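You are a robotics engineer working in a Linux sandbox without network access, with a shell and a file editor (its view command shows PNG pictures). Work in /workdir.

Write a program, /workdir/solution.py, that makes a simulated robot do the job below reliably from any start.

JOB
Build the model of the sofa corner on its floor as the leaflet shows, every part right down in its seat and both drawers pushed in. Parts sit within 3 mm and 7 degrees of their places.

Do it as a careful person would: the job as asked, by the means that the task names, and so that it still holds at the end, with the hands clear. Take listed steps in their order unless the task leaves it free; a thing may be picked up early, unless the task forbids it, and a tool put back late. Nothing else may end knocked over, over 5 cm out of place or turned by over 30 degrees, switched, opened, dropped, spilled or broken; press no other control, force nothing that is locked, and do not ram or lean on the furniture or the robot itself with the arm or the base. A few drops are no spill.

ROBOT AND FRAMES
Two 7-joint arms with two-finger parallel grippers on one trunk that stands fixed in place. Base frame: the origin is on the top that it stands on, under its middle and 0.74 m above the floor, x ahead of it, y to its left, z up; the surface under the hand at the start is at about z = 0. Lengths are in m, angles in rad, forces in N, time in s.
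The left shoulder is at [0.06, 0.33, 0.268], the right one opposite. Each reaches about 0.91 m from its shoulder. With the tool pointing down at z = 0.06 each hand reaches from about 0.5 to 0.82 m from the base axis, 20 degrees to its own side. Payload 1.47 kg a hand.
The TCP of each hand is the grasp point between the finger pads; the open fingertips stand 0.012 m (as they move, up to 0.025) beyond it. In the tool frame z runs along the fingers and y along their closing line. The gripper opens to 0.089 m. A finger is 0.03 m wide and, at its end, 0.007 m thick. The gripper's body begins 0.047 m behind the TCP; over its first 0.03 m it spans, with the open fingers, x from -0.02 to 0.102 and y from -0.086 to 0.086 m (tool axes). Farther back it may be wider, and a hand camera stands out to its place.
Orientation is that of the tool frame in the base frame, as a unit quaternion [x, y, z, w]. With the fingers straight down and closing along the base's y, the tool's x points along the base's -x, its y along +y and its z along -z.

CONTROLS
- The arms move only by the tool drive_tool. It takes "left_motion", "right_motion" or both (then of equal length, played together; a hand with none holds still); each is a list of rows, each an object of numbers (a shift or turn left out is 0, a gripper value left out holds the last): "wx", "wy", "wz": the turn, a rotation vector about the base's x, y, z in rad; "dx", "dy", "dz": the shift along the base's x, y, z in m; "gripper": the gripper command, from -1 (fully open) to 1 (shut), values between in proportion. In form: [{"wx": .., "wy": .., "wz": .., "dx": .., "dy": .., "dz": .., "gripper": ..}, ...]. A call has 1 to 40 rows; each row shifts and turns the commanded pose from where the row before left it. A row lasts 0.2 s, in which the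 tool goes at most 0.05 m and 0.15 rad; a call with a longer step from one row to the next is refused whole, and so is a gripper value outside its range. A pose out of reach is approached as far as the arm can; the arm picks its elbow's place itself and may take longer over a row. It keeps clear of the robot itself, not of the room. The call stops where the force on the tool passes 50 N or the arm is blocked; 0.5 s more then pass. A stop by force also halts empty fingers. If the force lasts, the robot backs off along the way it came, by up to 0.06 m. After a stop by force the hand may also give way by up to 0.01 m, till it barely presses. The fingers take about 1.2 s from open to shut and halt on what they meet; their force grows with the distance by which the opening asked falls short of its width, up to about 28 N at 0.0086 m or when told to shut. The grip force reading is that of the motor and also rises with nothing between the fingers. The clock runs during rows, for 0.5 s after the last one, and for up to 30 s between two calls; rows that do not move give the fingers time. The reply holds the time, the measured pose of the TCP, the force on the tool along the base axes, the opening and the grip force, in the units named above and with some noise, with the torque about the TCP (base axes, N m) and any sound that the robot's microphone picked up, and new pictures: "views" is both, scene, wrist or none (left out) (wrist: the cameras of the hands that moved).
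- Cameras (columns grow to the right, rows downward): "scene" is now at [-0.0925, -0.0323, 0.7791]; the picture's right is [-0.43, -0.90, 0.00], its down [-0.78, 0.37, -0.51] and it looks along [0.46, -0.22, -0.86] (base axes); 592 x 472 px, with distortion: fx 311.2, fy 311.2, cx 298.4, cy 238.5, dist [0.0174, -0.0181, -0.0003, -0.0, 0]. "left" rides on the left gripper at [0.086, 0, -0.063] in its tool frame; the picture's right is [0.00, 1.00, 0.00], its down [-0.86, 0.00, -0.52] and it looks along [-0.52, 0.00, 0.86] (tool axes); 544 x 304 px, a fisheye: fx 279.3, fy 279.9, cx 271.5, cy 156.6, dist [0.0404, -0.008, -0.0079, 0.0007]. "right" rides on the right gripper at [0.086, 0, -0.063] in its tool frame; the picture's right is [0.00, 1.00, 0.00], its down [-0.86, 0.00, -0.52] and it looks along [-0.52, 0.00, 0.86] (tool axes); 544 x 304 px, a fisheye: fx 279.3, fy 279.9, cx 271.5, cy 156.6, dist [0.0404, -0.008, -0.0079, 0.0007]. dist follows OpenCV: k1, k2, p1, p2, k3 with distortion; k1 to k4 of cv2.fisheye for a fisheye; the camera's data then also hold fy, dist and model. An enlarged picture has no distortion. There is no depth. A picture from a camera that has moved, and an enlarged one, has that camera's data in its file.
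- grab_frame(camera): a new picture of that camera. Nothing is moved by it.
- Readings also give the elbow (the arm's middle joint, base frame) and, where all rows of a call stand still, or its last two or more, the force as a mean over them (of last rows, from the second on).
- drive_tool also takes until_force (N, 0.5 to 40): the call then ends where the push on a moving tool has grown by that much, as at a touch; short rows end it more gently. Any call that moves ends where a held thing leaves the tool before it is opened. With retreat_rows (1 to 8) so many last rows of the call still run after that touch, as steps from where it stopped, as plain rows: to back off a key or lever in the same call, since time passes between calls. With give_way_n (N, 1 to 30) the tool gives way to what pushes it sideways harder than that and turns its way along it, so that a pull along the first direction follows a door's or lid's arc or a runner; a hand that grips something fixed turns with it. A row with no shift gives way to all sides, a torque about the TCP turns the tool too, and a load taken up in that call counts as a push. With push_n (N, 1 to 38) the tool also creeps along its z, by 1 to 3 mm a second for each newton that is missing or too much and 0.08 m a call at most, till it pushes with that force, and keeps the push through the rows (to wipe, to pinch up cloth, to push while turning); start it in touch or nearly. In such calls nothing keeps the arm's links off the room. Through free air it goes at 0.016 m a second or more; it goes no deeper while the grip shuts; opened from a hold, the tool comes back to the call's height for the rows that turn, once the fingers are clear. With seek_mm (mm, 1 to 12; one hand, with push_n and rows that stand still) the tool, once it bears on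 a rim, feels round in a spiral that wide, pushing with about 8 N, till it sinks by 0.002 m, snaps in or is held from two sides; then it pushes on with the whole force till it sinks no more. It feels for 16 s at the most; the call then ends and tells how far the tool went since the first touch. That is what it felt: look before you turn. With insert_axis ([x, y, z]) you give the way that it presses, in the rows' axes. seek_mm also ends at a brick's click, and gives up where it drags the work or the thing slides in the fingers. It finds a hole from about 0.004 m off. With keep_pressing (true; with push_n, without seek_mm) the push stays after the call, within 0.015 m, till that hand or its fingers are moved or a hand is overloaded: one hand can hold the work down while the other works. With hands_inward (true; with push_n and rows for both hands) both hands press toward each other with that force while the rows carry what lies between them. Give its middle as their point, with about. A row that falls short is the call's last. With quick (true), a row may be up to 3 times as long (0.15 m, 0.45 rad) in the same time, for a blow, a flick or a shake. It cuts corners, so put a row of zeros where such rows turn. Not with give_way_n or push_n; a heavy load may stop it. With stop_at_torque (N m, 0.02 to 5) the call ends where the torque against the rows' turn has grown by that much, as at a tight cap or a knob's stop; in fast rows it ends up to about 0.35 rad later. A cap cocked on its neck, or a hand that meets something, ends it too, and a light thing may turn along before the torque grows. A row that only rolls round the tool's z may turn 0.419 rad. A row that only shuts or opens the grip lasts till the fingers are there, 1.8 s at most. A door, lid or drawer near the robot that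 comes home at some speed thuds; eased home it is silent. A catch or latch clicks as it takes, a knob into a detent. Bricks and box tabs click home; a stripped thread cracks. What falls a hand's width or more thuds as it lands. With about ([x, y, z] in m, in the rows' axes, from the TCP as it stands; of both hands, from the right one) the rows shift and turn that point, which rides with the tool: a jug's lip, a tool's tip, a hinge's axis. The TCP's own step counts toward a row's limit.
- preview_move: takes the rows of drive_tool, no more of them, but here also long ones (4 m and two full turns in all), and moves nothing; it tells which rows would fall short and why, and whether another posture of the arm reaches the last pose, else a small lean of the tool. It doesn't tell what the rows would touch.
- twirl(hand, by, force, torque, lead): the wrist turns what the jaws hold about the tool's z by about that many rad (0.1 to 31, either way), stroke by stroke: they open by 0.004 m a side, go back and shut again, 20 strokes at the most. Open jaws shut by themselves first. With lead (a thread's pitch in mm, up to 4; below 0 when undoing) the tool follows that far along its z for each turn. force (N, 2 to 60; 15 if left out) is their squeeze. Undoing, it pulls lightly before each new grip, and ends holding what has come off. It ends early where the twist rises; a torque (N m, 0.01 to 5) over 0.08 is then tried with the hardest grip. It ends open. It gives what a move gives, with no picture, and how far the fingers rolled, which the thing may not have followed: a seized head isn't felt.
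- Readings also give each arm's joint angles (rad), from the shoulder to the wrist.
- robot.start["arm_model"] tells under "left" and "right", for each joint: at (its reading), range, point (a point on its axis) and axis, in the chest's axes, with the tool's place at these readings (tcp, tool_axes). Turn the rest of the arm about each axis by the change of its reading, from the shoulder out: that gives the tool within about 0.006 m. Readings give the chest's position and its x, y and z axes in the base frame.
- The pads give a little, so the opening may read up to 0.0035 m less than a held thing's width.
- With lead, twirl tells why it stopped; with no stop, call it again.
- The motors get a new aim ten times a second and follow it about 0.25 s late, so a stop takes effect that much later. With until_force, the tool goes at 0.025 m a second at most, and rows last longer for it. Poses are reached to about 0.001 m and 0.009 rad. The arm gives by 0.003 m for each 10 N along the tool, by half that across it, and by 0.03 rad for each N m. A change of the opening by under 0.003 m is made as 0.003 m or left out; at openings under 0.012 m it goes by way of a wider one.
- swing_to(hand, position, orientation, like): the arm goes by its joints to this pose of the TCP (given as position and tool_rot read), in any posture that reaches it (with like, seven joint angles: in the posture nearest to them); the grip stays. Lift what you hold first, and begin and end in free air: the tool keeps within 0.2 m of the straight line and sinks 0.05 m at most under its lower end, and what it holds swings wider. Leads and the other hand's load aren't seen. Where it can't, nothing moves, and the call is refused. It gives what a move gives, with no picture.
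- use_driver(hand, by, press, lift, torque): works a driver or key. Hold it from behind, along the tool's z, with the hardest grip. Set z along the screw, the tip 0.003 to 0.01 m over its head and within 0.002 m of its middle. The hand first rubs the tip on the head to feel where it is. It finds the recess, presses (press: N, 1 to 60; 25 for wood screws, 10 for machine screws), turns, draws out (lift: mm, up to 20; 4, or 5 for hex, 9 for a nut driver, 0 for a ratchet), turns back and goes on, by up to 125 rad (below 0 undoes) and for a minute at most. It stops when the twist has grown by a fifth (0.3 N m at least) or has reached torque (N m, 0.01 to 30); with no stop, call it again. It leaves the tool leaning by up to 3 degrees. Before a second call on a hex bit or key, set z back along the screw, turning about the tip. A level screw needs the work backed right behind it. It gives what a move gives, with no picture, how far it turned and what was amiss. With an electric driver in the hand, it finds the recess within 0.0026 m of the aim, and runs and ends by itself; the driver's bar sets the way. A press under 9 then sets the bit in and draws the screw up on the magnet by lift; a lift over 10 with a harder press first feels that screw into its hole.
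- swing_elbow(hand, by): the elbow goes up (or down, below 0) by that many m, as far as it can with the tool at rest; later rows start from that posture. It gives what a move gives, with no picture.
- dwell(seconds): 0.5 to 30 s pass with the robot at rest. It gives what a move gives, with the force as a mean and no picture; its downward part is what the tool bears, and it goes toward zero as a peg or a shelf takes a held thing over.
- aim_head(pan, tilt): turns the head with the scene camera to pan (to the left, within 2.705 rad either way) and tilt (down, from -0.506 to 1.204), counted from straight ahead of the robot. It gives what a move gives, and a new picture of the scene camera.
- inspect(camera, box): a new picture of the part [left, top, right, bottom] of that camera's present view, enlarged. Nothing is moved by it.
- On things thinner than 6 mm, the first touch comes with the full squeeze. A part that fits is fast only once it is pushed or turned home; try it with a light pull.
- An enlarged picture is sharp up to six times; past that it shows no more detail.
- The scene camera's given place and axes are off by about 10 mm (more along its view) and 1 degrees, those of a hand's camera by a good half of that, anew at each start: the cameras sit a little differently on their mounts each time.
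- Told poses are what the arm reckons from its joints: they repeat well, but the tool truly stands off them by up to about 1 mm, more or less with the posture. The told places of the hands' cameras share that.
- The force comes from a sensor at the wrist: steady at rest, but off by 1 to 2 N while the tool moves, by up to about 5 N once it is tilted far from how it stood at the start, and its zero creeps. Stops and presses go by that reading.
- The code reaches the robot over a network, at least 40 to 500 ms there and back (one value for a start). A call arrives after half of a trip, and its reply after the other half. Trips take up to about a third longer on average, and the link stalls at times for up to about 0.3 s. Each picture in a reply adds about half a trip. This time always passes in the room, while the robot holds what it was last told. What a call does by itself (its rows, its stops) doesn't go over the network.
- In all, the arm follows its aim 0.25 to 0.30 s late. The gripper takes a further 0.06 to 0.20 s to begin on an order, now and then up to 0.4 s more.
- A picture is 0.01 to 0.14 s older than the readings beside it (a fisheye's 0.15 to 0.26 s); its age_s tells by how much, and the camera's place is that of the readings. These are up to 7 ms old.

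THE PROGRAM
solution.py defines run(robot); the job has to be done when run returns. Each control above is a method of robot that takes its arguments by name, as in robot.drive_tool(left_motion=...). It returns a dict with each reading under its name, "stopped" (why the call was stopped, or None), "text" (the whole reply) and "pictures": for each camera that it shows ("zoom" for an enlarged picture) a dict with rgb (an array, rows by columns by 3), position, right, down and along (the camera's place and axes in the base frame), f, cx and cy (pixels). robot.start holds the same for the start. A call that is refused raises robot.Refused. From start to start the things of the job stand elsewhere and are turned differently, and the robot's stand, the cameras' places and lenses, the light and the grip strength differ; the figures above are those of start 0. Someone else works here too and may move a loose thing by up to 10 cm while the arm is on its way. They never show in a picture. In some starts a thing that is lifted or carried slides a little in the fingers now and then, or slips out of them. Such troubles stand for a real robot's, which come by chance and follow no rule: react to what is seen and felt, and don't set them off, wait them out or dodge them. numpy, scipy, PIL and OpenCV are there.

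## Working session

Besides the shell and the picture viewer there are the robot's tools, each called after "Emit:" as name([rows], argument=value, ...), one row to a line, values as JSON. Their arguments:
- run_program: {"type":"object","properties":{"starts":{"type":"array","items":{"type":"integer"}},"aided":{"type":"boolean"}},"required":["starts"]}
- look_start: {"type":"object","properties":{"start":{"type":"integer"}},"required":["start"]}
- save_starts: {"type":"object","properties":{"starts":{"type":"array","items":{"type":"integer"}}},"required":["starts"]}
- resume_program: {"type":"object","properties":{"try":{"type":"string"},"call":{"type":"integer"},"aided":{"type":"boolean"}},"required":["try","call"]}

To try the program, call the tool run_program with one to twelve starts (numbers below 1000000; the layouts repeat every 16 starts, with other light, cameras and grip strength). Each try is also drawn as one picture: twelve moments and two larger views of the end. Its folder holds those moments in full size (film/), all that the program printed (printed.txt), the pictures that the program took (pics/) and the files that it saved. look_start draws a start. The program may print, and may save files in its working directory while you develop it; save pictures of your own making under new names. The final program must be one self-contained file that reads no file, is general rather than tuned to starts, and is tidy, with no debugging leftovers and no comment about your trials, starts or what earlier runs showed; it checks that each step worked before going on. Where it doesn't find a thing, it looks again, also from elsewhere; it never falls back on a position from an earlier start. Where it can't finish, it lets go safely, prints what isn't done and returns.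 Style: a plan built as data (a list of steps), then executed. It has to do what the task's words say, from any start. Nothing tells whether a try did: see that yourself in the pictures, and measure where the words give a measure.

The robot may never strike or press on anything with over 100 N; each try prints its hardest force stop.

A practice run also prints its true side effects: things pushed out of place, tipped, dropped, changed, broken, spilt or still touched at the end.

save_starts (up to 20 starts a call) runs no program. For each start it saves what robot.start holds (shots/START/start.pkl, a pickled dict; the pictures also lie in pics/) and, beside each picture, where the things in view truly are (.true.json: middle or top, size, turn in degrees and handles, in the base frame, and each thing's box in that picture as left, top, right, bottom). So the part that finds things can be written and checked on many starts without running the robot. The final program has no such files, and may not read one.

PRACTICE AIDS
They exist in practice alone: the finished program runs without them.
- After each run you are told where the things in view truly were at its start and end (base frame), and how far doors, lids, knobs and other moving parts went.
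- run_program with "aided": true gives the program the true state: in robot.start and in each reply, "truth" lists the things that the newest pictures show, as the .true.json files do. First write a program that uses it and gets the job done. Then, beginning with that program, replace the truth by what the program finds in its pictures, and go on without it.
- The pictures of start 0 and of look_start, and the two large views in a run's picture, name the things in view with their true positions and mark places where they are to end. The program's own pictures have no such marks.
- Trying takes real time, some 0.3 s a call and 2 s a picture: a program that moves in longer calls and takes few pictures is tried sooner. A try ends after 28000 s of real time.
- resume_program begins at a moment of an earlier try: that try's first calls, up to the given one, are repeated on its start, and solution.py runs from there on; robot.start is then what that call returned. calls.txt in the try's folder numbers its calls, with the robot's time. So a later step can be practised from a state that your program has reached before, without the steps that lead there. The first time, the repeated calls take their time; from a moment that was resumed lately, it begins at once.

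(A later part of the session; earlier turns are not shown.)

Emit:
run_program(starts=[40,35,31], aided=true)

```text
start 40: the program ran to its end; ended at 387 s after 160 calls; force stops 0; side effects: none; picture: runs/043_start40/film.png
truly, at the start (base frame, m): model sofa leg middle [0.17, 0.207, 0.02], turned 166.0 degrees; model sofa leg middle [0.496, -0.056, 0.02], turned 74.0 degrees; model sofa leg middle [0.165, -0.001, 0.02], turned 58.0 degrees; model sofa leg middle [0.336, -0.034, 0.02], turned 161.0 degrees; model sofa base middle [0.32, 0.089, 0.012], turned 66.0 degrees; model seat pad middle [0.459, 0.136, 0.007], turned 93.0 degrees; model armrest middle [0.16, 0.116, 0.016], turned -22.0 degrees; model seat pad middle [0.477, -0.152, 0.007], turned 1.0 degrees; model armrest middle [0.456, 0.219, 0.016], turned 19.0 degrees; model sofa back middle [0.567, 0.027, 0.025], turned -74.0 degrees; model table trestle middle [0.235, -0.47, 0.025], turned -77.0 degrees; model table trestle middle [0.159, -0.467, 0.025], turned -54.0 degrees; model table top middle [0.379, -0.538, 0.005], turned -90.0 degrees; model lamp stand middle [0.291, -0.567, 0.056], turned -53.0 degrees; model lampshade middle [0.214, -0.618, 0.014], turned 13.0 degrees; model sideboard middle [0.114, -0.592, 0.039], turned -100.0 degrees
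truly, at the end (base frame, m): model sofa leg middle [0.17, 0.207, 0.02], turned 166.0 degrees; model sofa leg middle [0.496, -0.056, 0.02], turned 74.0 degrees; model sofa leg middle [0.165, -0.001, 0.02], turned 58.0 degrees; model sofa leg middle [0.336, -0.034, 0.02], turned 161.0 degrees; model sofa base middle [0.32, 0.089, 0.012], turned 66.0 degrees; model seat pad middle [0.459, 0.136, 0.007], turned 93.0 degrees; model armrest middle [0.16, 0.116, 0.016], turned -22.0 degrees; model seat pad middle [0.477, -0.152, 0.007], turned 1.0 degrees; model armrest middle [0.456, 0.219, 0.016], turned 19.0 degrees; model sofa back middle [0.567, 0.027, 0.025], turned -74.0 degrees; model table trestle middle [0.235, -0.47, 0.025], turned -77.0 degrees; model table trestle middle [0.159, -0.467, 0.025], turned -54.0 degrees; model table top middle [0.379, -0.538, 0.005], turned -90.0 degrees; model lamp stand middle [0.291, -0.567, 0.056], turned -53.0 degrees; model lampshade middle [0.214, -0.618, 0.014], turned 13.0 degrees; model sideboard middle [0.114, -0.592, 0.039], turned -100.0 degrees
lx[2, 0, 0, 0, 0] lz[0, 0, 0, 0, 0] rx[0, 0, 0, 0, 0] rz[0, 0, 0, 0, 0]

start 35: the program ran to its end; ended at 390 s after 160 calls; force stops 0; side effects: none; picture: runs/043_start35/film.png
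truly, at the start (base frame, m): model sofa leg middle [0.446, 0.23, 0.02], turned 29.0 degrees; model sofa leg middle [0.079, 0.167, 0.02], turned 50.0 degrees; model sofa leg middle [0.121, 0.23, 0.02], turned -71.0 degrees; model sofa leg middle [0.449, 0.314, 0.02], turned 83.0 degrees; model sofa base middle [0.294, 0.256, 0.012], turned -96.0 degrees; model seat pad middle [0.388, 0.433, 0.007], turned -112.0 degrees; model armrest middle [0.56, 0.263, 0.016], turned 63.0 degrees; model seat pad middle [0.382, 0.191, 0.007], turned 87.0 degrees; model armrest middle [0.548, 0.323, 0.016], turned -32.0 degrees; model sofa back middle [0.478, 0.116, 0.025], turned 94.0 degrees; model table trestle middle [0.16, -0.243, 0.025], turned -129.0 degrees; model table trestle middle [0.287, -0.282, 0.025], turned -109.0 degrees; model table top middle [0.069, -0.143, 0.005], turned -85.0 degrees; model lamp stand middle [0.281, -0.48, 0.056], turned -138.0 degrees; model lampshade middle [0.195, -0.323, 0.014], turned -139.0 degrees; model sideboard middle [0.586, -0.373, 0.039], turned -85.0 degrees
truly, at the end (base frame, m): model sofa leg middle [0.446, 0.23, 0.02], turned 29.0 degrees; model sofa leg middle [0.079, 0.167, 0.02], turned 50.0 degrees; model sofa leg middle [0.121, 0.23, 0.02], turned -71.0 degrees; model sofa leg middle [0.449, 0.314, 0.02], turned 83.0 degrees; model sofa base middle [0.294, 0.256, 0.012], turned -96.0 degrees; model seat pad middle [0.388, 0.433, 0.007], turned -112.0 degrees; model armrest middle [0.56, 0.263, 0.016], turned 63.0 degrees; model seat pad middle [0.382, 0.191, 0.007], turned 87.0 degrees; model armrest middle [0.548, 0.323, 0.016], turned -32.0 degrees; model sofa back middle [0.478, 0.116, 0.025], turned 94.0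 degrees; model table trestle middle [0.16, -0.243, 0.025], turned -129.0 degrees; model table trestle middle [0.287, -0.282, 0.025], turned -109.0 degrees; model table top middle [0.069, -0.143, 0.005], turned -85.0 degrees; model lamp stand middle [0.281, -0.48, 0.056], turned -138.0 degrees; model lampshade middle [0.195, -0.323, 0.014], turned -139.0 degrees; model sideboard middle [0.586, -0.373, 0.039], turned -85.0 degrees
lx[0, 0, 0, 0, 0] lz[0, 0, 0, 0, 0] rx[0, 0, 0, 0, 0] rz[0, 0, 0, 0, 0]

start 31: the program ran to its end; ended at 356 s after 160 calls; force stops 0; side effects: none; picture: runs/043_start31/film.png
truly, at the start (base frame, m): model sofa leg middle [0.096, -0.07, 0.02], turned -23.0 degrees; model sofa leg middle [0.073, 0.064, 0.02], turned 39.0 degrees; model sofa leg middle [0.111, 0.014, 0.02], turned 48.0 degrees; model sofa leg middle [0.143, -0.091, 0.02], turned -84.0 degrees; model sofa base middle [0.07, 0.16, 0.012], turned 166.0 degrees; model seat pad middle [0.217, 0.293, 0.007], turned 132.0 degrees; model armrest middle [0.376, 0.25, 0.016], turned -141.0 degrees; model seat pad middle [0.312, 0.115, 0.007], turned 49.0 degrees; model armrest middle [0.342, 0.348, 0.016], turned -40.0 degrees; model sofa back middle [0.538, 0.201, 0.025], turned 7.0 degrees; model table trestle middle [0.306, -0.387, 0.025], turned -76.0 degrees; model table trestle middle [0.195, -0.445, 0.025], turned -78.0 degrees; model table top middle [0.124, -0.196, 0.005], turned -117.0 degrees; model lamp stand middle [0.545, -0.616, 0.056], turned 179.0 degrees; model lampshade middle [0.395, -0.622, 0.014], turned -44.0 degrees; model sideboard middle [0.476, -0.266, 0.039], turned -101.0 degrees
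truly, at the end (base frame, m): model sofa leg middle [0.096, -0.07, 0.02], turned -23.0 degrees; model sofa leg middle [0.073, 0.064, 0.02], turned 39.0 degrees; model sofa leg middle [0.111, 0.014, 0.02], turned 48.0 degrees; model sofa leg middle [0.143, -0.091, 0.02], turned -84.0 degrees; model sofa base middle [0.07, 0.16, 0.012], turned 166.0 degrees; model seat pad middle [0.217, 0.293, 0.007], turned 132.0 degrees; model armrest middle [0.376, 0.25, 0.016], turned -141.0 degrees; model seat pad middle [0.312, 0.115, 0.007], turned 49.0 degrees; model armrest middle [0.342, 0.348, 0.016], turned -40.0 degrees; model sofa back middle [0.538, 0.201, 0.025], turned 7.0 degrees; model table trestle middle [0.306, -0.387, 0.025], turned -76.0 degrees; model table trestle middle [0.195, -0.445, 0.025], turned -78.0 degrees; model table top middle [0.124, -0.196, 0.005], turned -117.0 degrees; model lamp stand middle [0.545, -0.616, 0.056], turned 179.0 degrees; model lampshade middle [0.395, -0.622, 0.014], turned -44.0 degrees; model sideboard middle [0.476, -0.266, 0.039], turned -101.0 degrees
lx[0, 0, 0, 0, 0] lz[0, 0, 0, 0, 0] rx[0, 0, 0, 0, 0] rz[0, 0, 0, 0, 0]
```

```bash
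cd /workdir; for s in 31 32 33 35 37 38 39 41 42; do echo == $s; grep -E "^(held drawer|touch|nose|borne|pushed|TROUBLE)" runs/042_start$s/log.txt | cut -c1-150 | sed 's/  */ /g'; done; grep -n "DRAWER\b" src/d_parts.py; grep -n "drawer" src/d_parts.py
```

```text
== 31
held drawer [-0.01 0.03 0.06 0.1 -0.37 -0.27] 0.94
touch True 0.57
held drawer [-0.15 0.02 -0.3 -0.16 3.75 0.58] 0.96
nose False [ 5.4 -0.04 0.33 0.08 -0.52 -2.19] [0.1 0.2 0.1] 0.49
borne False [-18.6 0.21 -0.27 0.08 -0.52 -2.19] [ 0.4 -0.2 0. ]
pushed False 11.50 [-8.9 0.21 0.13 0.08 -0.52 -2.19] [ 0.2 -0.3 0.1]
held drawer [-0.06 -0.06 0.06 -0.17 -0.35 0.49] 0.96
touch True 0.66
held drawer [-0.2 -0.02 -0.34 -0.38 3.89 -0.29] 0.97
nose True [ 1.87 0.12 -0.31 -6.98 -3.42 3.54] [ 0.5 0.2 -0.2] -0.90
held drawer [ 0.01 0.01 -0.06 0.02 1.27 -1.16] 0.95
touch True 0.39
held drawer [-0.07 0.02 -0.23 -0.14 2.99 -0.62] 0.98
nose True [ 3.69 0.44 -0.01 -1.11 0.34 -1.1 ] [ 0.9 -0.9 0.1] -0.71
held drawer [ 0.02 -0.01 -0.04 -0.23 0.45 -0.3 ] 0.97
touch True 0.60
held drawer [-0.13 0.01 -0.35 -0.2 3.94 -0.44] 0.98
nose False [ 6.22 -0.35 0.28 4.47 -0.07 7.76] [0.3 0.1 0. ] -0.18
borne False [-18.58 0. -0.52 4.44 -0.06 -0.24] [0.2 0.2 0.1]
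pushed False 11.00 [-9.08 0.4 0.18 4.44 -0.06 -0.24] [ 0.2 0.2 -0.1]
== 32
held drawer [-0.09 -0.02 0.05 0.08 -1.48 -0.12] 0.89
touch True 0.52
held drawer [-0.02 0.01 -0.32 0.11 2.59 0.04] 0.91
nose True [ 2.94 -0.28 0.18 0.11 0.6 -5.72] [-0.2 0.3 -0.2] -1.37
held drawer [-0.08 -0.02 -0.08 0.08 0.01 0.1 ] 0.92
touch True 0.38
held drawer [-0.07 0. -0.22 0.08 1.9 0.05] 0.93
nose False [ 6. -0.02 0.1 0.28 -1.31 -1.8 ] [-0.2 0.2 -0.1] -0.29
borne False [-19.1 -0.09 -0.6 0.28 -1.31 -1.8 ] [-0.3 0.3 -0.1]
pushed False 11.00 [-8.5 0.21 -0.3 0.28 -1.31 -1.8 ] [-0.1 0.2 0.1]
held drawer [ 0.02 -0.02 0.03 0.51 -0.92 -0.78] 0.95
held drawer [-0.07 0. 0.08 -0.01 -1.27 -0.68] 0.90
touch True 0.49
held drawer [-0.02 0.01 -0.3 -0.06 2.66 0.19] 0.92
nose False [ 5.92 0.62 0.24 -1.8 0.47 -4.57] [-0.5 0.1 -0.8] 0.22
borne False [-18.98 0.04 -0.36 -1.81 0.47 5.43] [-0.6 0.5 -0.3]
pushed False 12.00 [-9.68 0.24 -0.16 -1.81 0.47 5.43] [-0.9 0.8 -0.2]
== 33
held drawer [-0.08 0.02 0.06 0.02 -1.34 -0.16] 0.95
touch True 0.62
held drawer [-0.11 0.02 -0.37 -0.33 4.09 0.12] 0.95
nose False [ 5.54 -0.2 0.78 1.61 -2.73 -3.37] [ 0. -0.2 -0.9] 0.96
borne False [-18.66 0.82 -0.32 1.61 -2.73 -3.37] [-0.1 -0.2 -0.4]
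pushed False 11.50 [-9.06 0.42 0.48 1.62 -4.73 2.63] [ 0.1 -0.1 -0.2]
held drawer [ 0.03 0.01 0.02 0.1 -0.85 -0.25] 0.98
touch True 0.66
held drawer [-0.08 0.03 -0.38 -0.11 3.97 0.63] 0.99
nose False [ 5.72 0.47 0.05 -1.07 -0.95 2.55] [ 0.1 -0.2 -0.5] -0.55
borne False [-18.48 0.69 -0.65 -1.07 -0.95 2.55] [ 0. 0.1 -0.3]
pushed False 10.00 [-7.78 0.69 -0.75 -1.07 -0.95 2.55] [-0.5 -0.3 -0.4]
== 35
held drawer [ 0.12 0.05 1.98 -0.64 -0.39 3.5 ] 0.54 [ 1.98 -0.39] 0.89
touch True 2.04
held drawer [ 0.01 0. -2.07 -0.26 -0.47 1.69] 0.48 [-2.07 -0.47] 0.88
nose True [ 2.68 0.02 0.28 -0.22 -2.61 -0.73] [0.1 0. 0.1] 1.01
held drawer [ 0.01 -0.01 -0.02 -0.01 -0.53 0.72] 0.88
touch True 2.22
held drawer [ 0.02 0.01 -2.31 0.14 -0.66 1.08] 0.45 [-2.31 -0.66] 0.87 [ -3.29 -35.22] 0.99
nose True [ 2.68 -0.12 1.18 -0.08 2.57 4.3 ] [0.4 0.3 0.1] 0.13
held drawer [ 0.01 -0.02 -0.04 0.12 -0.44 -0.09] 0.88
touch True 2.07
held drawer [ 0. 0.01 -2.1 0.22 -0.76 0.45] 0.47 [-2.1 -0.76] 0.89
nose False [ 5.56 0.44 0.65 0.24 -0.23 4.28] [ 0.2 0. -0.4] 0.56
borne True [-25.74 0.76 0.75 0.24 -2.23 4.28] [ 0.5 -0.1 0.2]
pushed True 10.50 [-37.44 0.56 -0.65 0.24 -2.23 2.28] [-0.6 0.3 -0.2]
TROUBLE the drawer is not clearly seen in its seat
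held drawer [ 0.06 -0.04 0.02 -0.46 -0.95 0.75] 0.90
held drawer [ -0.34 0.05 1.27 0.44 234.85 -0.51] 0.25 [2.39 0.08] 0.27 [ 1.27 234.85] 0.71
touch True 1.07
held drawer [-0.06 -0.21 -0.09 -0.14 1.4 -2.84] 0.65 [-0.91 0.46] 0.71 [ 0.91 40.01] 0.95
nose False [ 5.6 -0.18 0.68 0.97 -2.68 0.92] [ 0.2 0.2 -0.5] 1.30
borne True [-21.3 0.34 0.38 0.96 -4.66 0.92] [-0.1 0.2 -0.2]
pushed True 12.50 [-29.7 0.34 -0.72 7.18 1.28 2.2 ] [0.5 0.1 0. ]
TROUBLE the drawer is not clearly seen in its seat
TROUBLE the drawer is not where it was seen
pushed True 9.50 [-23.37 -0.11 0.61 1.39 1.35 1.5 ] [ 0. 0.1 -0.2]
TROUBLE the drawer is not clearly seen in its seat
pushed False 11.00 [-8.12 0.07 0.44 2.77 -3.44 -0.54] [ 0.2 0.2 -0.3]
held drawer [ 0.94 -0.05 0. -0.46 -136.73 1.61] 0.24 [ 5.05 -0.91] 0.75 [ 0. -136.73] 0.97
touch True -1.02
held drawer [-0.16 -0.07 1.46 0. -1.69 -1.37] 0.70 [ 1.46 -1.69] 0.88
nose False [ 5.78 0.2 0.68 -2.95 1.45 3.93] [ 0.4 -0.5 -0.2] -0.04
borne False [-18.22 0.32 0.28 -2.81 1.45 1.94] [0.2 0.1 0.5]
pushed False 7.50 [-5.32 0.52 0.18 -2.53 1.46 -2.05] [0.3 0.1 0. ]
== 37
held drawer [-0.04 -0.01 0.06 -0.24 -1.08 0.37] 0.94
touch True 0.63
held drawer [-0.09 0.03 -0.35 -0.32 3.75 0.67] 0.96
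nose False [ 5.69 -0.64 0.56 -0.25 -1.24 3.38] [ 1. 0.1 -0.3] -0.26
borne False [-19.21 0.21 -0.04 -0.25 -1.24 5.38] [ 0.6 -0.3 -0.4]
pushed False 10.50 [-7.31 -0.39 0.06 -2.27 0.77 -4.61] [ 0.3 0. -0.1]
held drawer [ 0.01 -0.02 0. -0.33 -1.36 0.11] 0.98
held drawer [-0.01 -0.06 0.05 -0.06 -1.03 -0.06] 0.95
touch True 0.83
held drawer [-0.11 -0.01 -0.43 -0.21 4.84 0. ] 0.97
nose False [ 5.15 0.24 0.3 1.66 -2.5 -0.71] [ 1. -0.4 -0.5] -0.23
borne False [-18.85 -0.1 0. -4.35 3.5 -0.69] [ 1.2 -0.5 -0.5]
pushed False 10.50 [-7.35 0.2 -0.1 1.65 -0.5 -0.71] [ 0.8 -0.3 -0.4]
== 38
TROUBLE the drawer could not be reached without a touch
held drawer [ 0. -0.05 0.03 -0.43 -0.71 0.45] 0.97
held drawer [-0.06 -0.03 0.08 0.19 -0.45 -0.3 ] 0.95
touch True 0.91
held drawer [-0.26 -0.03 -0.45 -0.05 5.27 0.56] 0.94
nose False [ 5.38 0.66 0.33 0.42 7.76 -6.88] [-0.3 0.7 0. ] -0.12
borne False [-18.82 0.11 0.03 0.43 7.76 -4.88] [-0.3 0.8 -0.1]
pushed False 11.00 [-9.12 0.71 -0.47 -1.51 -4.24 5.13] [-0.5 0.7 0.1]
held drawer [-0.02 0. 0. -0.24 -0.51 0.36] 0.97
held drawer [-0.07 0. 0.08 -0.12 -0.67 -0.74] 0.93
touch True 0.75
held drawer [-0.19 -0.02 -0.35 -0.16 4.54 1.17] 0.93
nose False [ 6. 0.65 0.41 -0.33 -0.4 -2.14] [-0.9 0.2 -1. ] 0.26
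borne False [-18.9 0.9 -0.09 -2.33 -0.4 -2.14] [-0.3 0.1 -0.3]
pushed False 11.50 [-9. 0.7 -0.59 -2.33 -2.4 -2.14] [-0.4 0.6 -0.2]
== 39
held drawer [ 0.26 -0.02 0.4 -0.09 -5.37 1.34] 0.85 [ 1.2 -1.38] 0.89 [ 0.02 -40.88] 0.91
touch True 1.88
held drawer [-0.1 -0.05 -1.46 0.22 -1.46 -1.57] 0.75 [-1.46 -1.46] 0.93
nose False [ 5.19 0.13 0.54 0.58 2.8 -0.51] [-0.4 0. 0. ] -0.22
borne False [-18.11 -0.25 0.24 0.58 2.8 -0.51] [-0.3 0.2 0.3]
pushed True 9.50 [-8.11 -0.55 -0.16 0.58 2.8 -0.51] [-0.8 0.1 0. ]
held drawer [-0.03 -0.01 0.12 -0.03 -1.08 -0.94] 0.96
touch True 0.59
held drawer [-0.19 0.01 -0.26 -0.04 3.51 0.2 ] 0.98
nose False [ 5.05 -0.29 -0.03 -1.88 -4.19 -1.52] [-0.3 -0.2 -1. ] -0.51
borne False [-18.35 -0.37 -0.23 -1.88 -4.19 0.48] [-0.2 0.2 -0.3]
pushed True 10.50 [-9.75 -0.27 -0.63 -1.88 -2.19 0.48] [-0.9 0.1 -0.1]
== 41
TROUBLE the drawer slipped out of the fingers
held drawer [-0.03 -0.04 0.08 0.01 -0.37 -0.12] 0.96
touch True 0.90
held drawer [-0.18 0. -0.46 -0.04 5.14 -0.17] 0.97
nose False [ 5.13 -0.1 0.04 -0.33 -4.75 -3.3 ] [ 0.1 -0.1 0.3] -0.12
borne False [-18.87 -0.59 -0.46 -0.34 -2.75 -3.3 ] [0. 0.3 0. ]
pushed False 11.00 [-8.87 0.51 -0.56 -0.34 -2.75 -3.3 ] [-0.5 -0.2 0.3]
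held drawer [ 0.07 -0.05 -0.05 -0.6 0.01 1.34] 0.91
held drawer [-0.03 -0.03 0.06 0.05 0.11 -0.09] 0.95
touch True 0.85
held drawer [-0.15 0.01 -0.38 -0.03 5.07 0.13] 0.95
nose False [ 5.64 -0.53 0.21 -3.96 -0.22 -2.99] [0.3 0.2 0.4] -0.70
borne False [-18.26 -0.02 -0.49 -3.96 -0.22 -2.99] [0.3 0. 0.2]
pushed False 11.00 [-8.96 0.18 -0.29 -3.96 -0.22 -2.99] [-0.4 0.1 0.6]
== 42
TROUBLE the vase slipped out of the fingers
TROUBLE the vase is not where it was seen
TROUBLE the drawer slipped out of the fingers
TROUBLE the drawer has been moved
held drawer [-0.06 0.01 0.07 -0.02 -1.15 0.37] 0.94
touch True 0.71
held drawer [-0.09 0.03 -0.41 -0.17 4.25 -0.03] 0.95
nose False [ 5.62 0.21 0.3 -2.07 -0.95 -0.75] [-0.9 -0.3 0.1] -0.16
borne False [-18.88 0.57 -0.1 -4.07 -0.95 -0.75] [-0.5 -0.1 0.1]
pushed False 11.00 [-9.18 -0.53 0. -4.06 -0.95 3.25] [-0.4 -0.5 0.3]
TROUBLE the drawer slipped out of the fingers
held drawer [ 0.07 0.01 -0.06 -0.7 -1.22 0.12] 0.98
held drawer [-0.1 0.07 0.06 0.23 -0.99 0.13] 0.94
touch True 0.78
held drawer [-0.08 0.02 -0.44 -0.28 4.73 0.59] 0.95
nose False [ 5.79 0.12 0.36 2.8 -3.54 5.36] [-0.4 -1.2 0.1] -0.29
borne False [-19.11 -0.42 -0.04 -3.19 4.47 3.39] [-0.3 -0.3 0.3]
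pushed False 11.00 [-8.41 0.18 0.06 2.79 -3.54 3.36] [-1. -0.5 0.7]
142:DRAWER = Kind("drawer", Shape([Solid([corner for y, less in ((-11, 0), (22, 0), (24, 4))
142:DRAWER = Kind("drawer", Shape([Solid([corner for y, less in ((-11, 0), (22, 0), (24, 4))
```

```bash
cd /workdir; cat src/fa_spot.py; cat src/h_survey.py
```

```text
# ---------------------------------------------------------------------------
# Finding the parts by their colours and outlines
# ---------------------------------------------------------------------------

COARSE = 2
KIT_REACH = 0.68      # what lies farther from the floor than this is more likely somebody else's
CERTAIN, SURE, FAIR = 0.8, 0.72, 0.62       # the least matches of a part that is where it is thought to be, by how likely that is
CLOSING = (2, 1.3, 1, 0.8)      # mm: how far from an outline its edges are sought, in the rounds of a fit to several views
TINT_NOISE = np.array([0.03, 0.04, 0.25], np.float32)


def tints(colours):
    red, green, blue = np.moveaxis(np.log(colours + 8), -1, 0)
    return np.stack([red - green, green - blue, green], -1)


def table_tint(views, floor):
    """The table's colour in one camera, from round the floor."""
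    points = apply(floor, grid((0.3, 0.01), (0.2, 0.01), (0, 1)) + FLOOR.shape.middle * (1, 1, 0))
    found = []
    for view in views:
        pixels = view.project(points)
        keep = view.holds(pixels) & ~view.covered(points + 1 * MM * UP, [(FLOOR.shape, floor)])
        found.append(sample(view.smooth, pixels)[0][keep])
    return np.median(tints(np.vstack(found)), 0)


class Tinted:
    """A view at half size, as the difference of its colours from the bare table nearby."""

    def __init__(self, view, table):
        self.view, self.maps = view, {}
        tint = tints(view.smooth[::COARSE, ::COARSE]) - table.astype(np.float32)
        ground = 0
        for tolerance in (2.5, 1.2):
            bare = np.exp(-0.5 * (((tint - ground) / (tolerance * TINT_NOISE)) ** 2).sum(2, keepdims=True))
            ground = cv2.GaussianBlur(tint * bare, (0, 0), 10) / (cv2.GaussianBlur(bare, (0, 0), 10)[..., None] + 0.03)
        self.tint = (tint - ground * np.float32((1, 1, 0.5))) / TINT_NOISE

    def likeness(self, kind):
        """From 0 to 1, how much of each pixel has the colour of this kind."""
        for colour in set(kind.colours) - set(self.maps):
            aim = np.float32(colour) / TINT_NOISE
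            share = np.clip(self.tint @ aim / (aim @ aim), 0, 1.6)
            stray = norm(self.tint - share[..., None] * aim, axis=2) / (1.5 + 0.2 * share * norm(aim))
            self.maps[colour] = np.minimum(share, 1) * np.exp(-0.5 * stray ** 2)
        return np.max([self.maps[colour] for colour in kind.colours], 0)

    def on_level(self, pixels, z):
        """Where the lines of sight through these pixels of the half-size picture cross a height."""
        view = self.view
        rays = np.insert((np.atleast_2d(pixels) * COARSE - view.centre) / view.focal, 2, 1, 1) @ view.T[:3, :3].T
        return view.eye + rays * ((z - view.eye[2]) / np.minimum(rays[:, 2:], -0.05))

    def stencil(self, thing):
        """The thing's silhouette less a band round it, and the pixel of its corner."""
        outlines = [self.view.project(cloud) / COARSE for cloud in thing.coloured]
        corner = np.floor(np.vstack(outlines).min(0)).astype(int) - 4
        inside = np.zeros(np.clip(np.ceil(np.vstack(outlines).max(0)).astype(int) + 5 - corner, 1, 600)[::-1], np.uint8)
        for outline in outlines:
            cv2.fillConvexPoly(inside, cv2.convexHull(np.round((outline - corner) * 8).astype(np.int32)), 1, shift=3)
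        band = cv2.dilate(inside, np.ones((7, 7))) - inside
        return np.float32(inside / max(inside.sum(), 1) - band / max(band.sum(), 1)), corner

    def slide(self, thing, likeness, reach):
        """Slide the thing over its support, by up to reach pixels, to where its colour fills it best."""
        stencil, corner = self.stencil(thing)
        size = np.array(stencil.shape[::-1]) + 2 * reach
        patch = cv2.warpAffine(likeness, np.c_[np.eye(2), reach - corner], tuple(size), flags=cv2.INTER_NEAREST)
        _, score, _, place = cv2.minMaxLoc(cv2.matchTemplate(patch, stencil, cv2.TM_CCORR))
        pixel = self.view.project(thing.middle) / COARSE + place - reach
        return score, Thing(thing.kind, shifted(thing.pose, self.on_level(pixel, thing.middle[2])[0] - thing.middle))

    def patches(self, kind, z, cover):
        """Places at this height where the picture has a patch of the kind's colour."""
        likeness = self.likeness(kind)
        scale = self.view.focal[0] / COARSE / (1.3 * (self.view.eye[2] - z))
        size = max(1.0, 0.3 * scale * np.prod(kind.shape.high - kind.shape.low) ** (1 / 3))
        blob = cv2.GaussianBlur(likeness, (0, 0), size) - cv2.GaussianBlur(likeness, (0, 0), 2.5 * size)
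        peaks = np.argwhere((blob > 0.12) & (blob == cv2.dilate(blob, np.ones((int(4 * size) | 1,) * 2))))[:, ::-1]
        points = self.on_level(peaks, z)
        return points[self.view.holds(peaks * COARSE, 4) & in_reach(points) & ~self.view.covered(points, cover)]

    def contrast(self, thing, cover):
        """How much more of its colour lies inside the thing's outline than outside; None if too little is in view."""
        if not self.view.holds(self.view.project(thing.middle)):
            return None
        stencil, corner = self.stencil(thing)
        means, ground = [], FLOOR_TOP if thing.corners[:, 2].min() > FLOOR_TOP / 2 else 0.0
        for part, z, least in ((stencil > 0, thing.middle[2], 0.55), (stencil < 0, ground + 1 * MM, 0.25)):
            pixels = np.argwhere(part)[::1 + part.sum() // 200, ::-1] + corner
            free = self.view.holds(pixels * COARSE) & ~self.view.covered(self.on_level(pixels, z), cover)
            if free.sum() <= least * len(free):
                return None
            means.append(self.likeness(thing.kind)[tuple(pixels[free].T[::-1])].mean())
        return means[0] - means[1]


def in_reach(points):
    return (points[..., 0] > -0.1) & (points[..., 0] < 0.75) & (np.abs(points[..., 1]) < 1.0)


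def slid(pose, x):
    """The pose shifted over the table by x[0] and x[1], and turned on the spot by x[2]."""
    return frame(pose[:3, 3] + (x[0], x[1], 0), upright(0, 0, 0, x[2])[:3, :3] @ pose[:3, :3])


def look_alikes(thing, fallen):
    """The thing turned half round about those of its own axes for which only its holes tell the difference."""
    about, kind = frame(thing.kind.shape.middle), thing.kind
    axes = [Z] * (kind.turns == 1) + [Y, X][:1 + (kind.turns == 1)] * bool(fallen and kind.shape.holes and kind.grips)
    return [Thing(kind, thing.pose @ about @ frame(turn=np.pi * np.eye(3)[axis]) @ inv(about)) for axis in axes]


def spins_freely(thing):
    return thing.kind.turns == ROUND and abs(thing.pose[2, 2]) > 0.9


def refit(thing, views, cover, reach, turn, widths=(1.2, 0.7, 0.4, 0.3, 0.3)):
    """The thing where its edges fit these views, up to reach and turn from where it was thought to be; and the fit."""
    turn = 1e-6 if spins_freely(thing) else turn
    cell = reach / 8
    steps = grid((reach, cell), (reach, cell), (turn, max(cell / thing.kind.shape.radius, turn / 8)))
    found = fit(views, thing.kind.shape, lambda v, x: inv(v.T) @ slid(thing.pose, x), np.zeros(3), [reach, reach, turn],
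                cover=cover, search=(steps, 1.5 * reach + turn * thing.kind.shape.radius, 0.7 * cell), widths=widths)
    return Thing(thing.kind, slid(thing.pose, found.x)), found


def refit_freely(thing, views, cover, slack, widths, shape=None):
    """The thing with all six freedoms fitted, turned about its middle; and the fit."""
    centre = frame(thing.middle)

    def pose(x):
        return centre @ twist(x) @ inv(centre) @ thing.pose

    found = fit(views, shape or thing.kind.shape, lambda v, x: inv(v.T) @ pose(x), np.zeros(6), np.repeat(slack, 3), cover, widths=widths)
    return Thing(thing.kind, pose(found.x)), found


def find_at_seat(kind, seat, views, cover):
    """A part as these views show it in a seat or, if that is clearly more like them, caught on its way in; and the match."""
    thing, best = refit_freely(Thing(kind, seat.pose), views, cover, (2 * MM, 0.03), CLOSING, kind.seated_shape)
    say("at seat", kind.name, best.x * 1e3, best.match, best.seen)
    if best.match >= CERTAIN:
        return thing, best.match
    tip = 0.16 * (seat.entry[2] != 0)
    slack = np.array([3 * MM, 3 * MM, 3 * MM, 0.1, 0.1, 1e-6 if kind.turns == ROUND else 0.05])
    steps = grid((2 * MM, 1 * MM), (2 * MM, 1 * MM), (3 * MM, 1 * MM), (tip / 2, 0.02), (tip / 2, 0.02), (0, 1))
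    search, fits = (steps, 4 * MM + tip * kind.shape.radius, 0.8 * MM), []
    for back, (x, y) in itertools.product(np.arange(3 * MM, norm(seat.entry) + 3 * MM, 5 * MM), grid((tip, 0.16), (tip, 0.16))):
        start = shifted(seat.pose, -back * unit(seat.entry)) @ frame(turn=(x, y, 0))
        found = fit(views, kind.seated_shape, lambda v, x: inv(v.T) @ start @ twist(x), np.zeros(6), slack, cover, search, CLOSING[1:])
        fits.append((found, start @ twist(found.x)))
    found, pose = max(fits, key=lambda pair: pair[0].evidence)
    say("caught", step_between(seat.pose, pose) * 1e3, found.match)
    return (Thing(kind, pose), found.match) if found.match > best.match + 0.08 else (thing, best.match)


def proposals(kind, tinted, cover, supports):
    """Things of this kind, on the table or one of the supports, that would explain a patch of colour; with their scores."""
    found = []
    rests = kind.rests if supports else kind.rests[:1 + len(kind.falls)]
    for seen, support, rest in itertools.product(tinted, [None, *supports], rests):
        model = Thing(kind, raised(rest, support.top if support else 0.0))
        likeness = seen.likeness(kind)
        sweep = 0 if spins_freely(model) else 360 if kind.turns != 2 or rest is not kind.rests[0] else 180
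        for point in seen.patches(kind, model.middle[2], cover):
            if support and not support.lies_under(point):
                continue
            reach = int((0.8 if kind.mirrors else 0.5) * kind.shape.radius * seen.view.focal[0] / COARSE / norm(point - seen.view.eye)) + 3
            yaws = np.arange(0, sweep + 1, 10 if kind.shape.radius > 0.05 else 15) * DEG
            turned_ones = [Thing(kind, upright(0, 0, 0, yaw) @ model.pose) for yaw in yaws]
            found.append(max((seen.slide(Thing(kind, shifted(t.pose, point - t.middle)), likeness, reach) for t in turned_ones),
                             key=lambda pair: pair[0]))
    return sorted((pair for pair in found if pair[0] > 0.25), key=lambda pair: -pair[0])


def alike(a, b, reach, turn):
    """Whether two things of one kind stand much the same."""
    if norm(a.middle - b.middle) > reach:
        return False
    agree = dot(a.pose[:3, :3].T, b.pose[:3, :3].T)
    return agree[2] > np.cos(turn) and (a.kind.turns == ROUND or np.abs(agree).min() > np.cos(turn))


def appraise(thing, tinted, cover, reach=10 * MM, fallen=False):
    """The thing fitted to the views that show it from different sides, and from 0 to 1 how well they bear it out."""
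    showing, sides = [], []
    for seen in sorted(tinted, key=lambda t: norm(t.view.project(thing.middle) / t.view.size - 0.5)):
        side = unit(seen.view.eye - thing.middle)
        if len(showing) < 5 and all(side @ other < 0.995 for other in sides) and seen.contrast(thing, cover) is not None:
            showing.append(seen)
            sides.append(side)
    if not showing:
        return 0.0, thing
    views, widths = [seen.view for seen in showing], (2, 1.3, 1)
    fits = [refit(thing, views, cover, reach, 12 * DEG, widths)]
    fits += [refit(twin, views, cover, 3 * MM, 2 * DEG, widths) for twin in look_alikes(fits[0][0], fallen)]
    (thing, found), *rivals = sorted(fits, key=lambda pair: -pair[1].evidence)
    doubt = any(found.evidence - rival.evidence < 0.12 for _, rival in rivals)
    if rivals and fallen and found.evidence > 0.15: say("rivals", thing.kind.name, [(t.pose[2, :3].round(1).tolist(), round(f.evidence, 3)) for t, f in fits])
    if fallen and len(views) > 1 and found.match < 0.85:
        leaning, better = refit_freely(thing, views, cover, (0.01, 0.4), (5, 4, 3, 2.5, *widths))
        if better.match > found.match + 0.12:
            thing, found = leaning, better
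    thing.doubt, thing.fallen = doubt, fallen
    contrasts = [seen.contrast(thing, cover) or 0.0 for seen in showing]
    thing.info = ([round(float(c),2) for c in contrasts], round(float(found.match), 2)); thing.views=views
    return np.mean(np.clip([*contrasts, 0.2], 0, 0.6)) / 0.6 * found.match ** 2, thing


def discover(kind, count, tinted, room, fallen=False):
    """Add up to count things of this kind that the views show to the room."""
    cover, taken, tried, rated = room.cover(), room.filled(kind), [], []
    for _, thing in proposals(kind, tinted, cover, room.supports() if fallen else []):
        if len(tried) < 6 + 4 * count + 10 * fallen and not any(alike(thing, t, 7 * MM, 20 * DEG) for t in tried) \
                and clearance(thing.blocks, taken) > -8 * MM:
            tried.append(thing)
            merit, thing = appraise(thing, tinted, cover, fallen=fallen)
            aside = abs(apply(inv(room.floor.pose), thing.middle)[0])
            merit *= np.interp(aside, (KIT_REACH - 0.08, KIT_REACH), (1, 0.4)) * 0.7 ** max(room.times_lost(thing) - 1, 0)
            rated += [(merit * (1.0 if thing.pose[2, 2] > 0.9 or fallen else 0.6), thing)] * bool(merit > 0.15)
    found = []
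    LOG.append((kind, [r for r in rated if clearance(r[1].blocks, taken) > -3 * MM]))
    for _, thing in sorted(rated, key=lambda pair: -pair[0]):
        if len(found) < count and clearance(thing.blocks, room.filled(kind)) > -3 * MM:
            found.append(thing)
            room.things.append(thing)
    return found


# ---------------------------------------------------------------------------
# Looking round the table
# ---------------------------------------------------------------------------

STOCK = {WINDOW: 1, BASE: 1, BACK: 1, SIDEBOARD: 1, LEG_RACK: 1, TOP: 1, PAD: 2, ARMREST: 2, DRAWER: 2,
         STAND: 1, VASE: 1, SHADE: 1, TRESTLE: 2, LEG: 4}
HEAD_TILT = 1.04
CALIBRATION_VIEWS = (((-110, -90, 220), -2.4), ((110, -80, 230), -0.3), ((-20, 60, 220), 1.8),     # place over the floor, yaw
                     ((90, 30, 130), 0.8), ((-90, 10, 130), -1.3), ((0, -90, 120), -2.6))


class Surveyor:
    """Finds out what stands where."""

    def __init__(self, rig, room, mover):
        self.rig, self.room, self.mover = rig, room, mover

    def find_floor(self):
        """Find the floor with the head camera."""
        self.mover.park_both()
        for pan in (0.0, -0.5, 0.5):
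            view = self.rig.turn_head(pan, HEAD_TILT)
            guess = spot_floor(view, (0.35, 0), np.array([0.25, 0.55]), np.arange(0, 360, 3) * DEG)
            pose, found = sight_floor(self.rig.picture(apply(guess, FLOOR.shape.middle), 2.5), guess, 0.02, 4 * DEG)
            if found.match > 0.7:
                self.room.things.append(Thing(FLOOR, upright(*guess[:2, 3], 0, yaw_of(pose))))
                return
        raise Trouble("the model's floor is not to be seen")

    def calibrate_hands(self):
        """Set both hand cameras right by views of the floor from several sides."""
        floor, height = self.room.floor, (0, UNKNOWN_HEIGHT)
        (left, front, _), (right, rear, _) = FLOOR.shape.low / MM, FLOOR.shape.high / MM
        unknown = list(carried(floor.pose, [block((-900, left), (-400, 400), height), block((right, 900), (-400, 400), height),
                                            block((left, right), (rear, 400), height), block((left, right), (-400, front), height),
                                            block((-900, 900), (rear + 150, 400), (0, 900))]))
        self.room.fixtures += unknown
        for arm in sorted(self.rig.arms, key=lambda a: -norm(a.chain.foot - floor.middle)):
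            side, views = np.sign(arm.chain.foot[1]), []
            for (x, y, z), yaw in CALIBRATION_VIEWS:
                for nearer, higher in ((0, 0), (50, 0), (-60, 0), (100, 0), (100, 50), (170, 50), (240, 50)):
                    place = apply(floor.pose, np.array((side * (x - nearer), y, z + higher)) * MM)
                    if self.mover.visit(arm, pointing_down(place, side * yaw)):
                        views.append(arm.wide_picture())
                        break
            fix, pose, misfits = calibrate(views, floor.pose)
            print(arm.name, len(views), np.round(np.array(misfits) * 1e3, 2))
            if len(misfits) < 3 or np.median(misfits) > 1 * MM:
                print(f"The {arm.name} hand's camera could not be set right; that hand stays idle.")
                continue
            arm.fix, floor.pose, arm.table_tint = fix, pose, table_tint(views, pose)
        del self.room.fixtures[-len(unknown):]

    def calibrate_head(self):
        self.mover.park_both()
        floor, views, sightings = self.room.floor, [], []
        for pan in (0.4, 0.0, -0.4):
            self.rig.turn_head(pan + np.arctan2(floor.middle[1], floor.middle[0] + 0.1), HEAD_TILT)
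            views.append(self.rig.picture(floor.middle, 3))
            pose, found = sight_floor(views[-1], floor.pose, 0.04, 4 * DEG)
            if found.match > 0.7:
                sightings.append((views[-1].told, inv(views[-1].T) @ pose))
        if sightings:
            self.rig.head_fix = solve_fix(sightings, floor.pose, np.array([0.01] * 3 + [0.015] * 3 + [1e-5] * 3))[0]
        self.rig.table_tint = table_tint(views, floor.pose)

    def find_leaflet(self):
        """Find the leaflet on its stand behind the floor, and by it the wall."""
        near = self.room.floor.pose @ upright(0.05, 0.19)
        view = self.rig.turn_head(float(np.arctan2(near[1, 3], near[0, 3] + 0.1)), HEAD_TILT - 0.15)
        view.cover = self.robot_cover()
        guesses = [Thing(LEAFLET, near @ upright(x, y)) for x, y in grid((0.2, 0.05), (0.05, 0.05))]
        leaflet, result = max((refit(guess, [view], (), 0.032, 8 * DEG, (8, 5, 4)) for guess in guesses), key=lambda pair: pair[1].evidence)
        say("leaflet", leaflet.middle * 1e3, result.match, result.seen)
        self.room.things.append(leaflet)
        self.room.add_wall(leaflet)

    def robot_cover(self, looking=None):
        """The robot's own links, as they hide the table from the head or from this arm's hand."""
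        blocks = list(TRUNK)
        for arm in self.rig.arms:
            links, hand = arm.chain.links(arm.q)[0], carried(arm.tool, hand_blocks(arm.gap))
            blocks += [*links[:4], *hand[6:8]] if arm is looking else [*links, *hand]
        return as_cover(blocks)

    def head_views(self, places):
        self.mover.park_both()
        found, cover = [], self.robot_cover()
        for place in places:
            if not self.rig.head.holds(self.rig.head.project(np.array(place)), 110) or not found:
                self.rig.turn_head(float(np.arctan2(place[1], place[0] + 0.1)), HEAD_TILT)
            view = self.rig.picture(np.array(place), 3)
            view.cover = cover
            found.append(Tinted(view, self.rig.table_tint))
        return found

    def hand_view(self, arm):
        view = arm.wide_picture()
        view.cover += self.robot_cover(arm)
        return Tinted(view, arm.table_tint)

    def views_all_round(self, offset=0.0):
        """Views of the whole table from the head and from both hands; offset shifts the hands' viewpoints."""
        middle = self.room.floor.middle
        found = self.head_views([(x, middle[1] + y, 0) for y in (0.45, 0.15, -0.15, -0.45) for x in (0.18, 0.48)])
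        for arm in self.mover.working_arms:
            for count, bearing in enumerate(np.arange(-1.4, 1.41, 0.35) + offset):
                above = arm.chain.forward(arm.chain.poised(bearing))[0][0][:3, 3]
                if abs(above[1] - middle[1]) < KIT_REACH + 0.05 and above[1] * np.sign(arm.chain.foot[1]) > -0.1:
                    inward = pointing_down(above, bearing + np.pi + 0.35 * (-1) ** count, -0.1)
                    outward = pointing_down(above, bearing, -0.2)
                    for tool in (inward, outward)[:2 - count % 2]:
                        if self.mover.visit(arm, tool):
                            found.append(self.hand_view(arm))
        return found

    def close_views(self, place, count, height=0.2):
        """Views of a place by the hands, from different sides."""
        found, sides = [], []
        for arm in sorted(self.mover.working_arms, key=lambda a: abs(norm((place - a.chain.foot)[:2]) - 0.4) + 0.1 * a.parked):
            bearing = np.arctan2(*(place - arm.chain.foot)[1::-1])
            for tilt, turn in itertools.product((0.0, 0.35), (0, 2.1, -2.1, 1.05, -1.05, 2.8, -2.8)):
                back = (height + 0.063) * np.tan(0.45 + tilt) - 0.086 - 0.063 * np.sin(tilt)
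                tool = pointing_down(apply(upright(*place[:2], height, bearing + turn), (-back, 0, 0)), bearing + turn, tilt)
                side = unit(arm.camera(tool)[:3, 3] - place)
                if len(found) < count and all(side @ other < 0.93 for other in sides) and self.mover.visit(arm, tool):
                    found.append(self.hand_view(arm))
                    sides.append(side)
        return found

    def absent(self, tinted):
        """The loose parts that these views should show and don't."""
        gone = []
        for thing in self.room.things:
            if thing.kind.grips and not thing.seated:
                contrasts = [c for c in (seen.contrast(thing, self.room.cover([thing])) for seen in tinted) if c is not None]
                if contrasts and max(contrasts) < 0.25:
                    say("faint", thing.kind.name, (thing.middle * 1e3).round(), np.array(contrasts))
                gone += [thing] * bool(contrasts and max(contrasts) < 0.06)
        return gone

    def settle_doubt(self, thing):
        """Tell the sides of a part apart by a closer look."""
        merit, seen = appraise(thing, self.close_views(thing.middle, 3, 0.17), self.room.cover([thing]), 5 * MM, thing.fallen)
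        say("doubt", thing.kind.name, merit, yaw_of(seen.pose @ inv(thing.pose)) / DEG, seen.doubt)
        thing.pose, thing.doubt = seen.pose if merit > 0.3 else thing.pose, False

    def look_again(self, lost, seat):
        """Find a part that has gone missing: in or on a seat, round where it was last known to be, or anywhere."""
        self.room.forget([lost])
        self.room.losses.append(lost)
        tinted = self.close_views(lost.middle * (1, 1, 0.5), 3)
        self.room.forget(self.absent(tinted))
        views, cover, known = [seen.view for seen in tinted], self.room.cover(), self.room.of(lost.kind)
        near = seat is not None and norm(seat.pose[:3, 3] - lost.pose[:3, 3]) < 0.06
        caught, match = find_at_seat(lost.kind, seat, views, cover) if near else (None, 0.0)
        if match < CERTAIN:
            self.add_missing(tinted, True)
        rivals = [thing for thing in self.room.of(lost.kind) if thing not in known]
        if match > max([FAIR] + [refit_freely(thing, views, cover, (1 * MM, 0.01), CLOSING)[1].match for thing in rivals]):
            self.room.forget(rivals)
            self.room.things.append(caught)
        for k, t in enumerate(tinted):
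            show("again" + lost.kind.name.replace(" ", ""), t.view, [x for x in self.room.things if x.kind in STOCK and not x.seated][::-1])
        self.add_missing(tinted, True)
        self.take_stock(tinted)

    def unseated(self):
        """The seated parts that views of the model don't bear out."""
        floor, gone = self.room.floor, []
        views = [seen.view for x in (-0.07, 0.1) for seen in self.close_views(apply(floor.pose, (x, -0.02, 0.07)), 3, 0.24)]
        for thing in [thing for thing in self.room.things if thing.seated]:
            shape, cover = thing.kind.seated_shape, self.room.cover([thing])
            results = [refit_freely(thing, [view], cover, (1.5 * MM, 0.01), (2, 1.3, 1), shape)[1] for view in views]
            showing = [view for view, result in zip(views, results) if result.seen > 0.15]
            found = refit_freely(thing, showing, cover, (3 * MM, 0.03), CLOSING, shape)[0]
            say("review", thing.kind.name, *(f"{r.match:.2f}/{r.seen:.2f}" for r in results), (found.middle - thing.middle) * 1e3)
            faint = max((r.match for r in results if r.seen > 0.15), default=0) < (0.45 if thing.kind.mirrors else 0.7)
            if len(showing) > 1 and (faint or norm(found.middle - thing.middle) > IN_PLACE + 0.5 * MM):
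                gone.append(thing)
        for view in views:
            show("review", view, [thing for thing in self.room.things if thing.seated])
        return gone

    def missing(self):
        return {kind: count - len(self.room.of(kind)) for kind, count in STOCK.items() if count > len(self.room.of(kind))}

    def add_missing(self, tinted, fallen):
        for kind, count in self.missing().items():
            for thing in discover(kind, count, tinted, self.room, fallen):
                say("found", kind.name, thing.middle * 1e3, thing.pose[2, :3], yaw_of(thing.pose) / DEG, thing.info)
                rack = thing.pose @ inv(WINDOW.rests[0])
                if kind is WINDOW and abs(rack[2, 3]) < 3 * MM and rack[2, 2] > 0.99:
                    self.room.forget(self.room.of(WINDOW_RACK))
                    self.room.things.append(Thing(WINDOW_RACK, rack))

    def survey(self):
        """Take the first stock, and set the leaflet's place right by the same views."""
        tinted, leaflet = self.views_all_round(), self.room.of(LEAFLET)[0]
        found, result = refit(leaflet, [seen.view for seen in tinted], (), 0.012, 3 * DEG, (8, 5, 4))
        say("leaflet", (found.middle - leaflet.middle) * 1e3, result.match)
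        leaflet.pose = found.pose
        self.add_missing(tinted, False)
        self.take_stock(tinted, False, (0.17, 0.09))

    def take_stock(self, tinted=(), fallen=True, offsets=(0.0, 0.17)):
        """Find all parts of the kit, looking again from elsewhere for those not seen at first."""
        for offset in offsets:
            if self.missing():
                tinted = [*tinted, *self.views_all_round(offset)]
                self.add_missing(tinted, fallen)
        self.room.fence()
```

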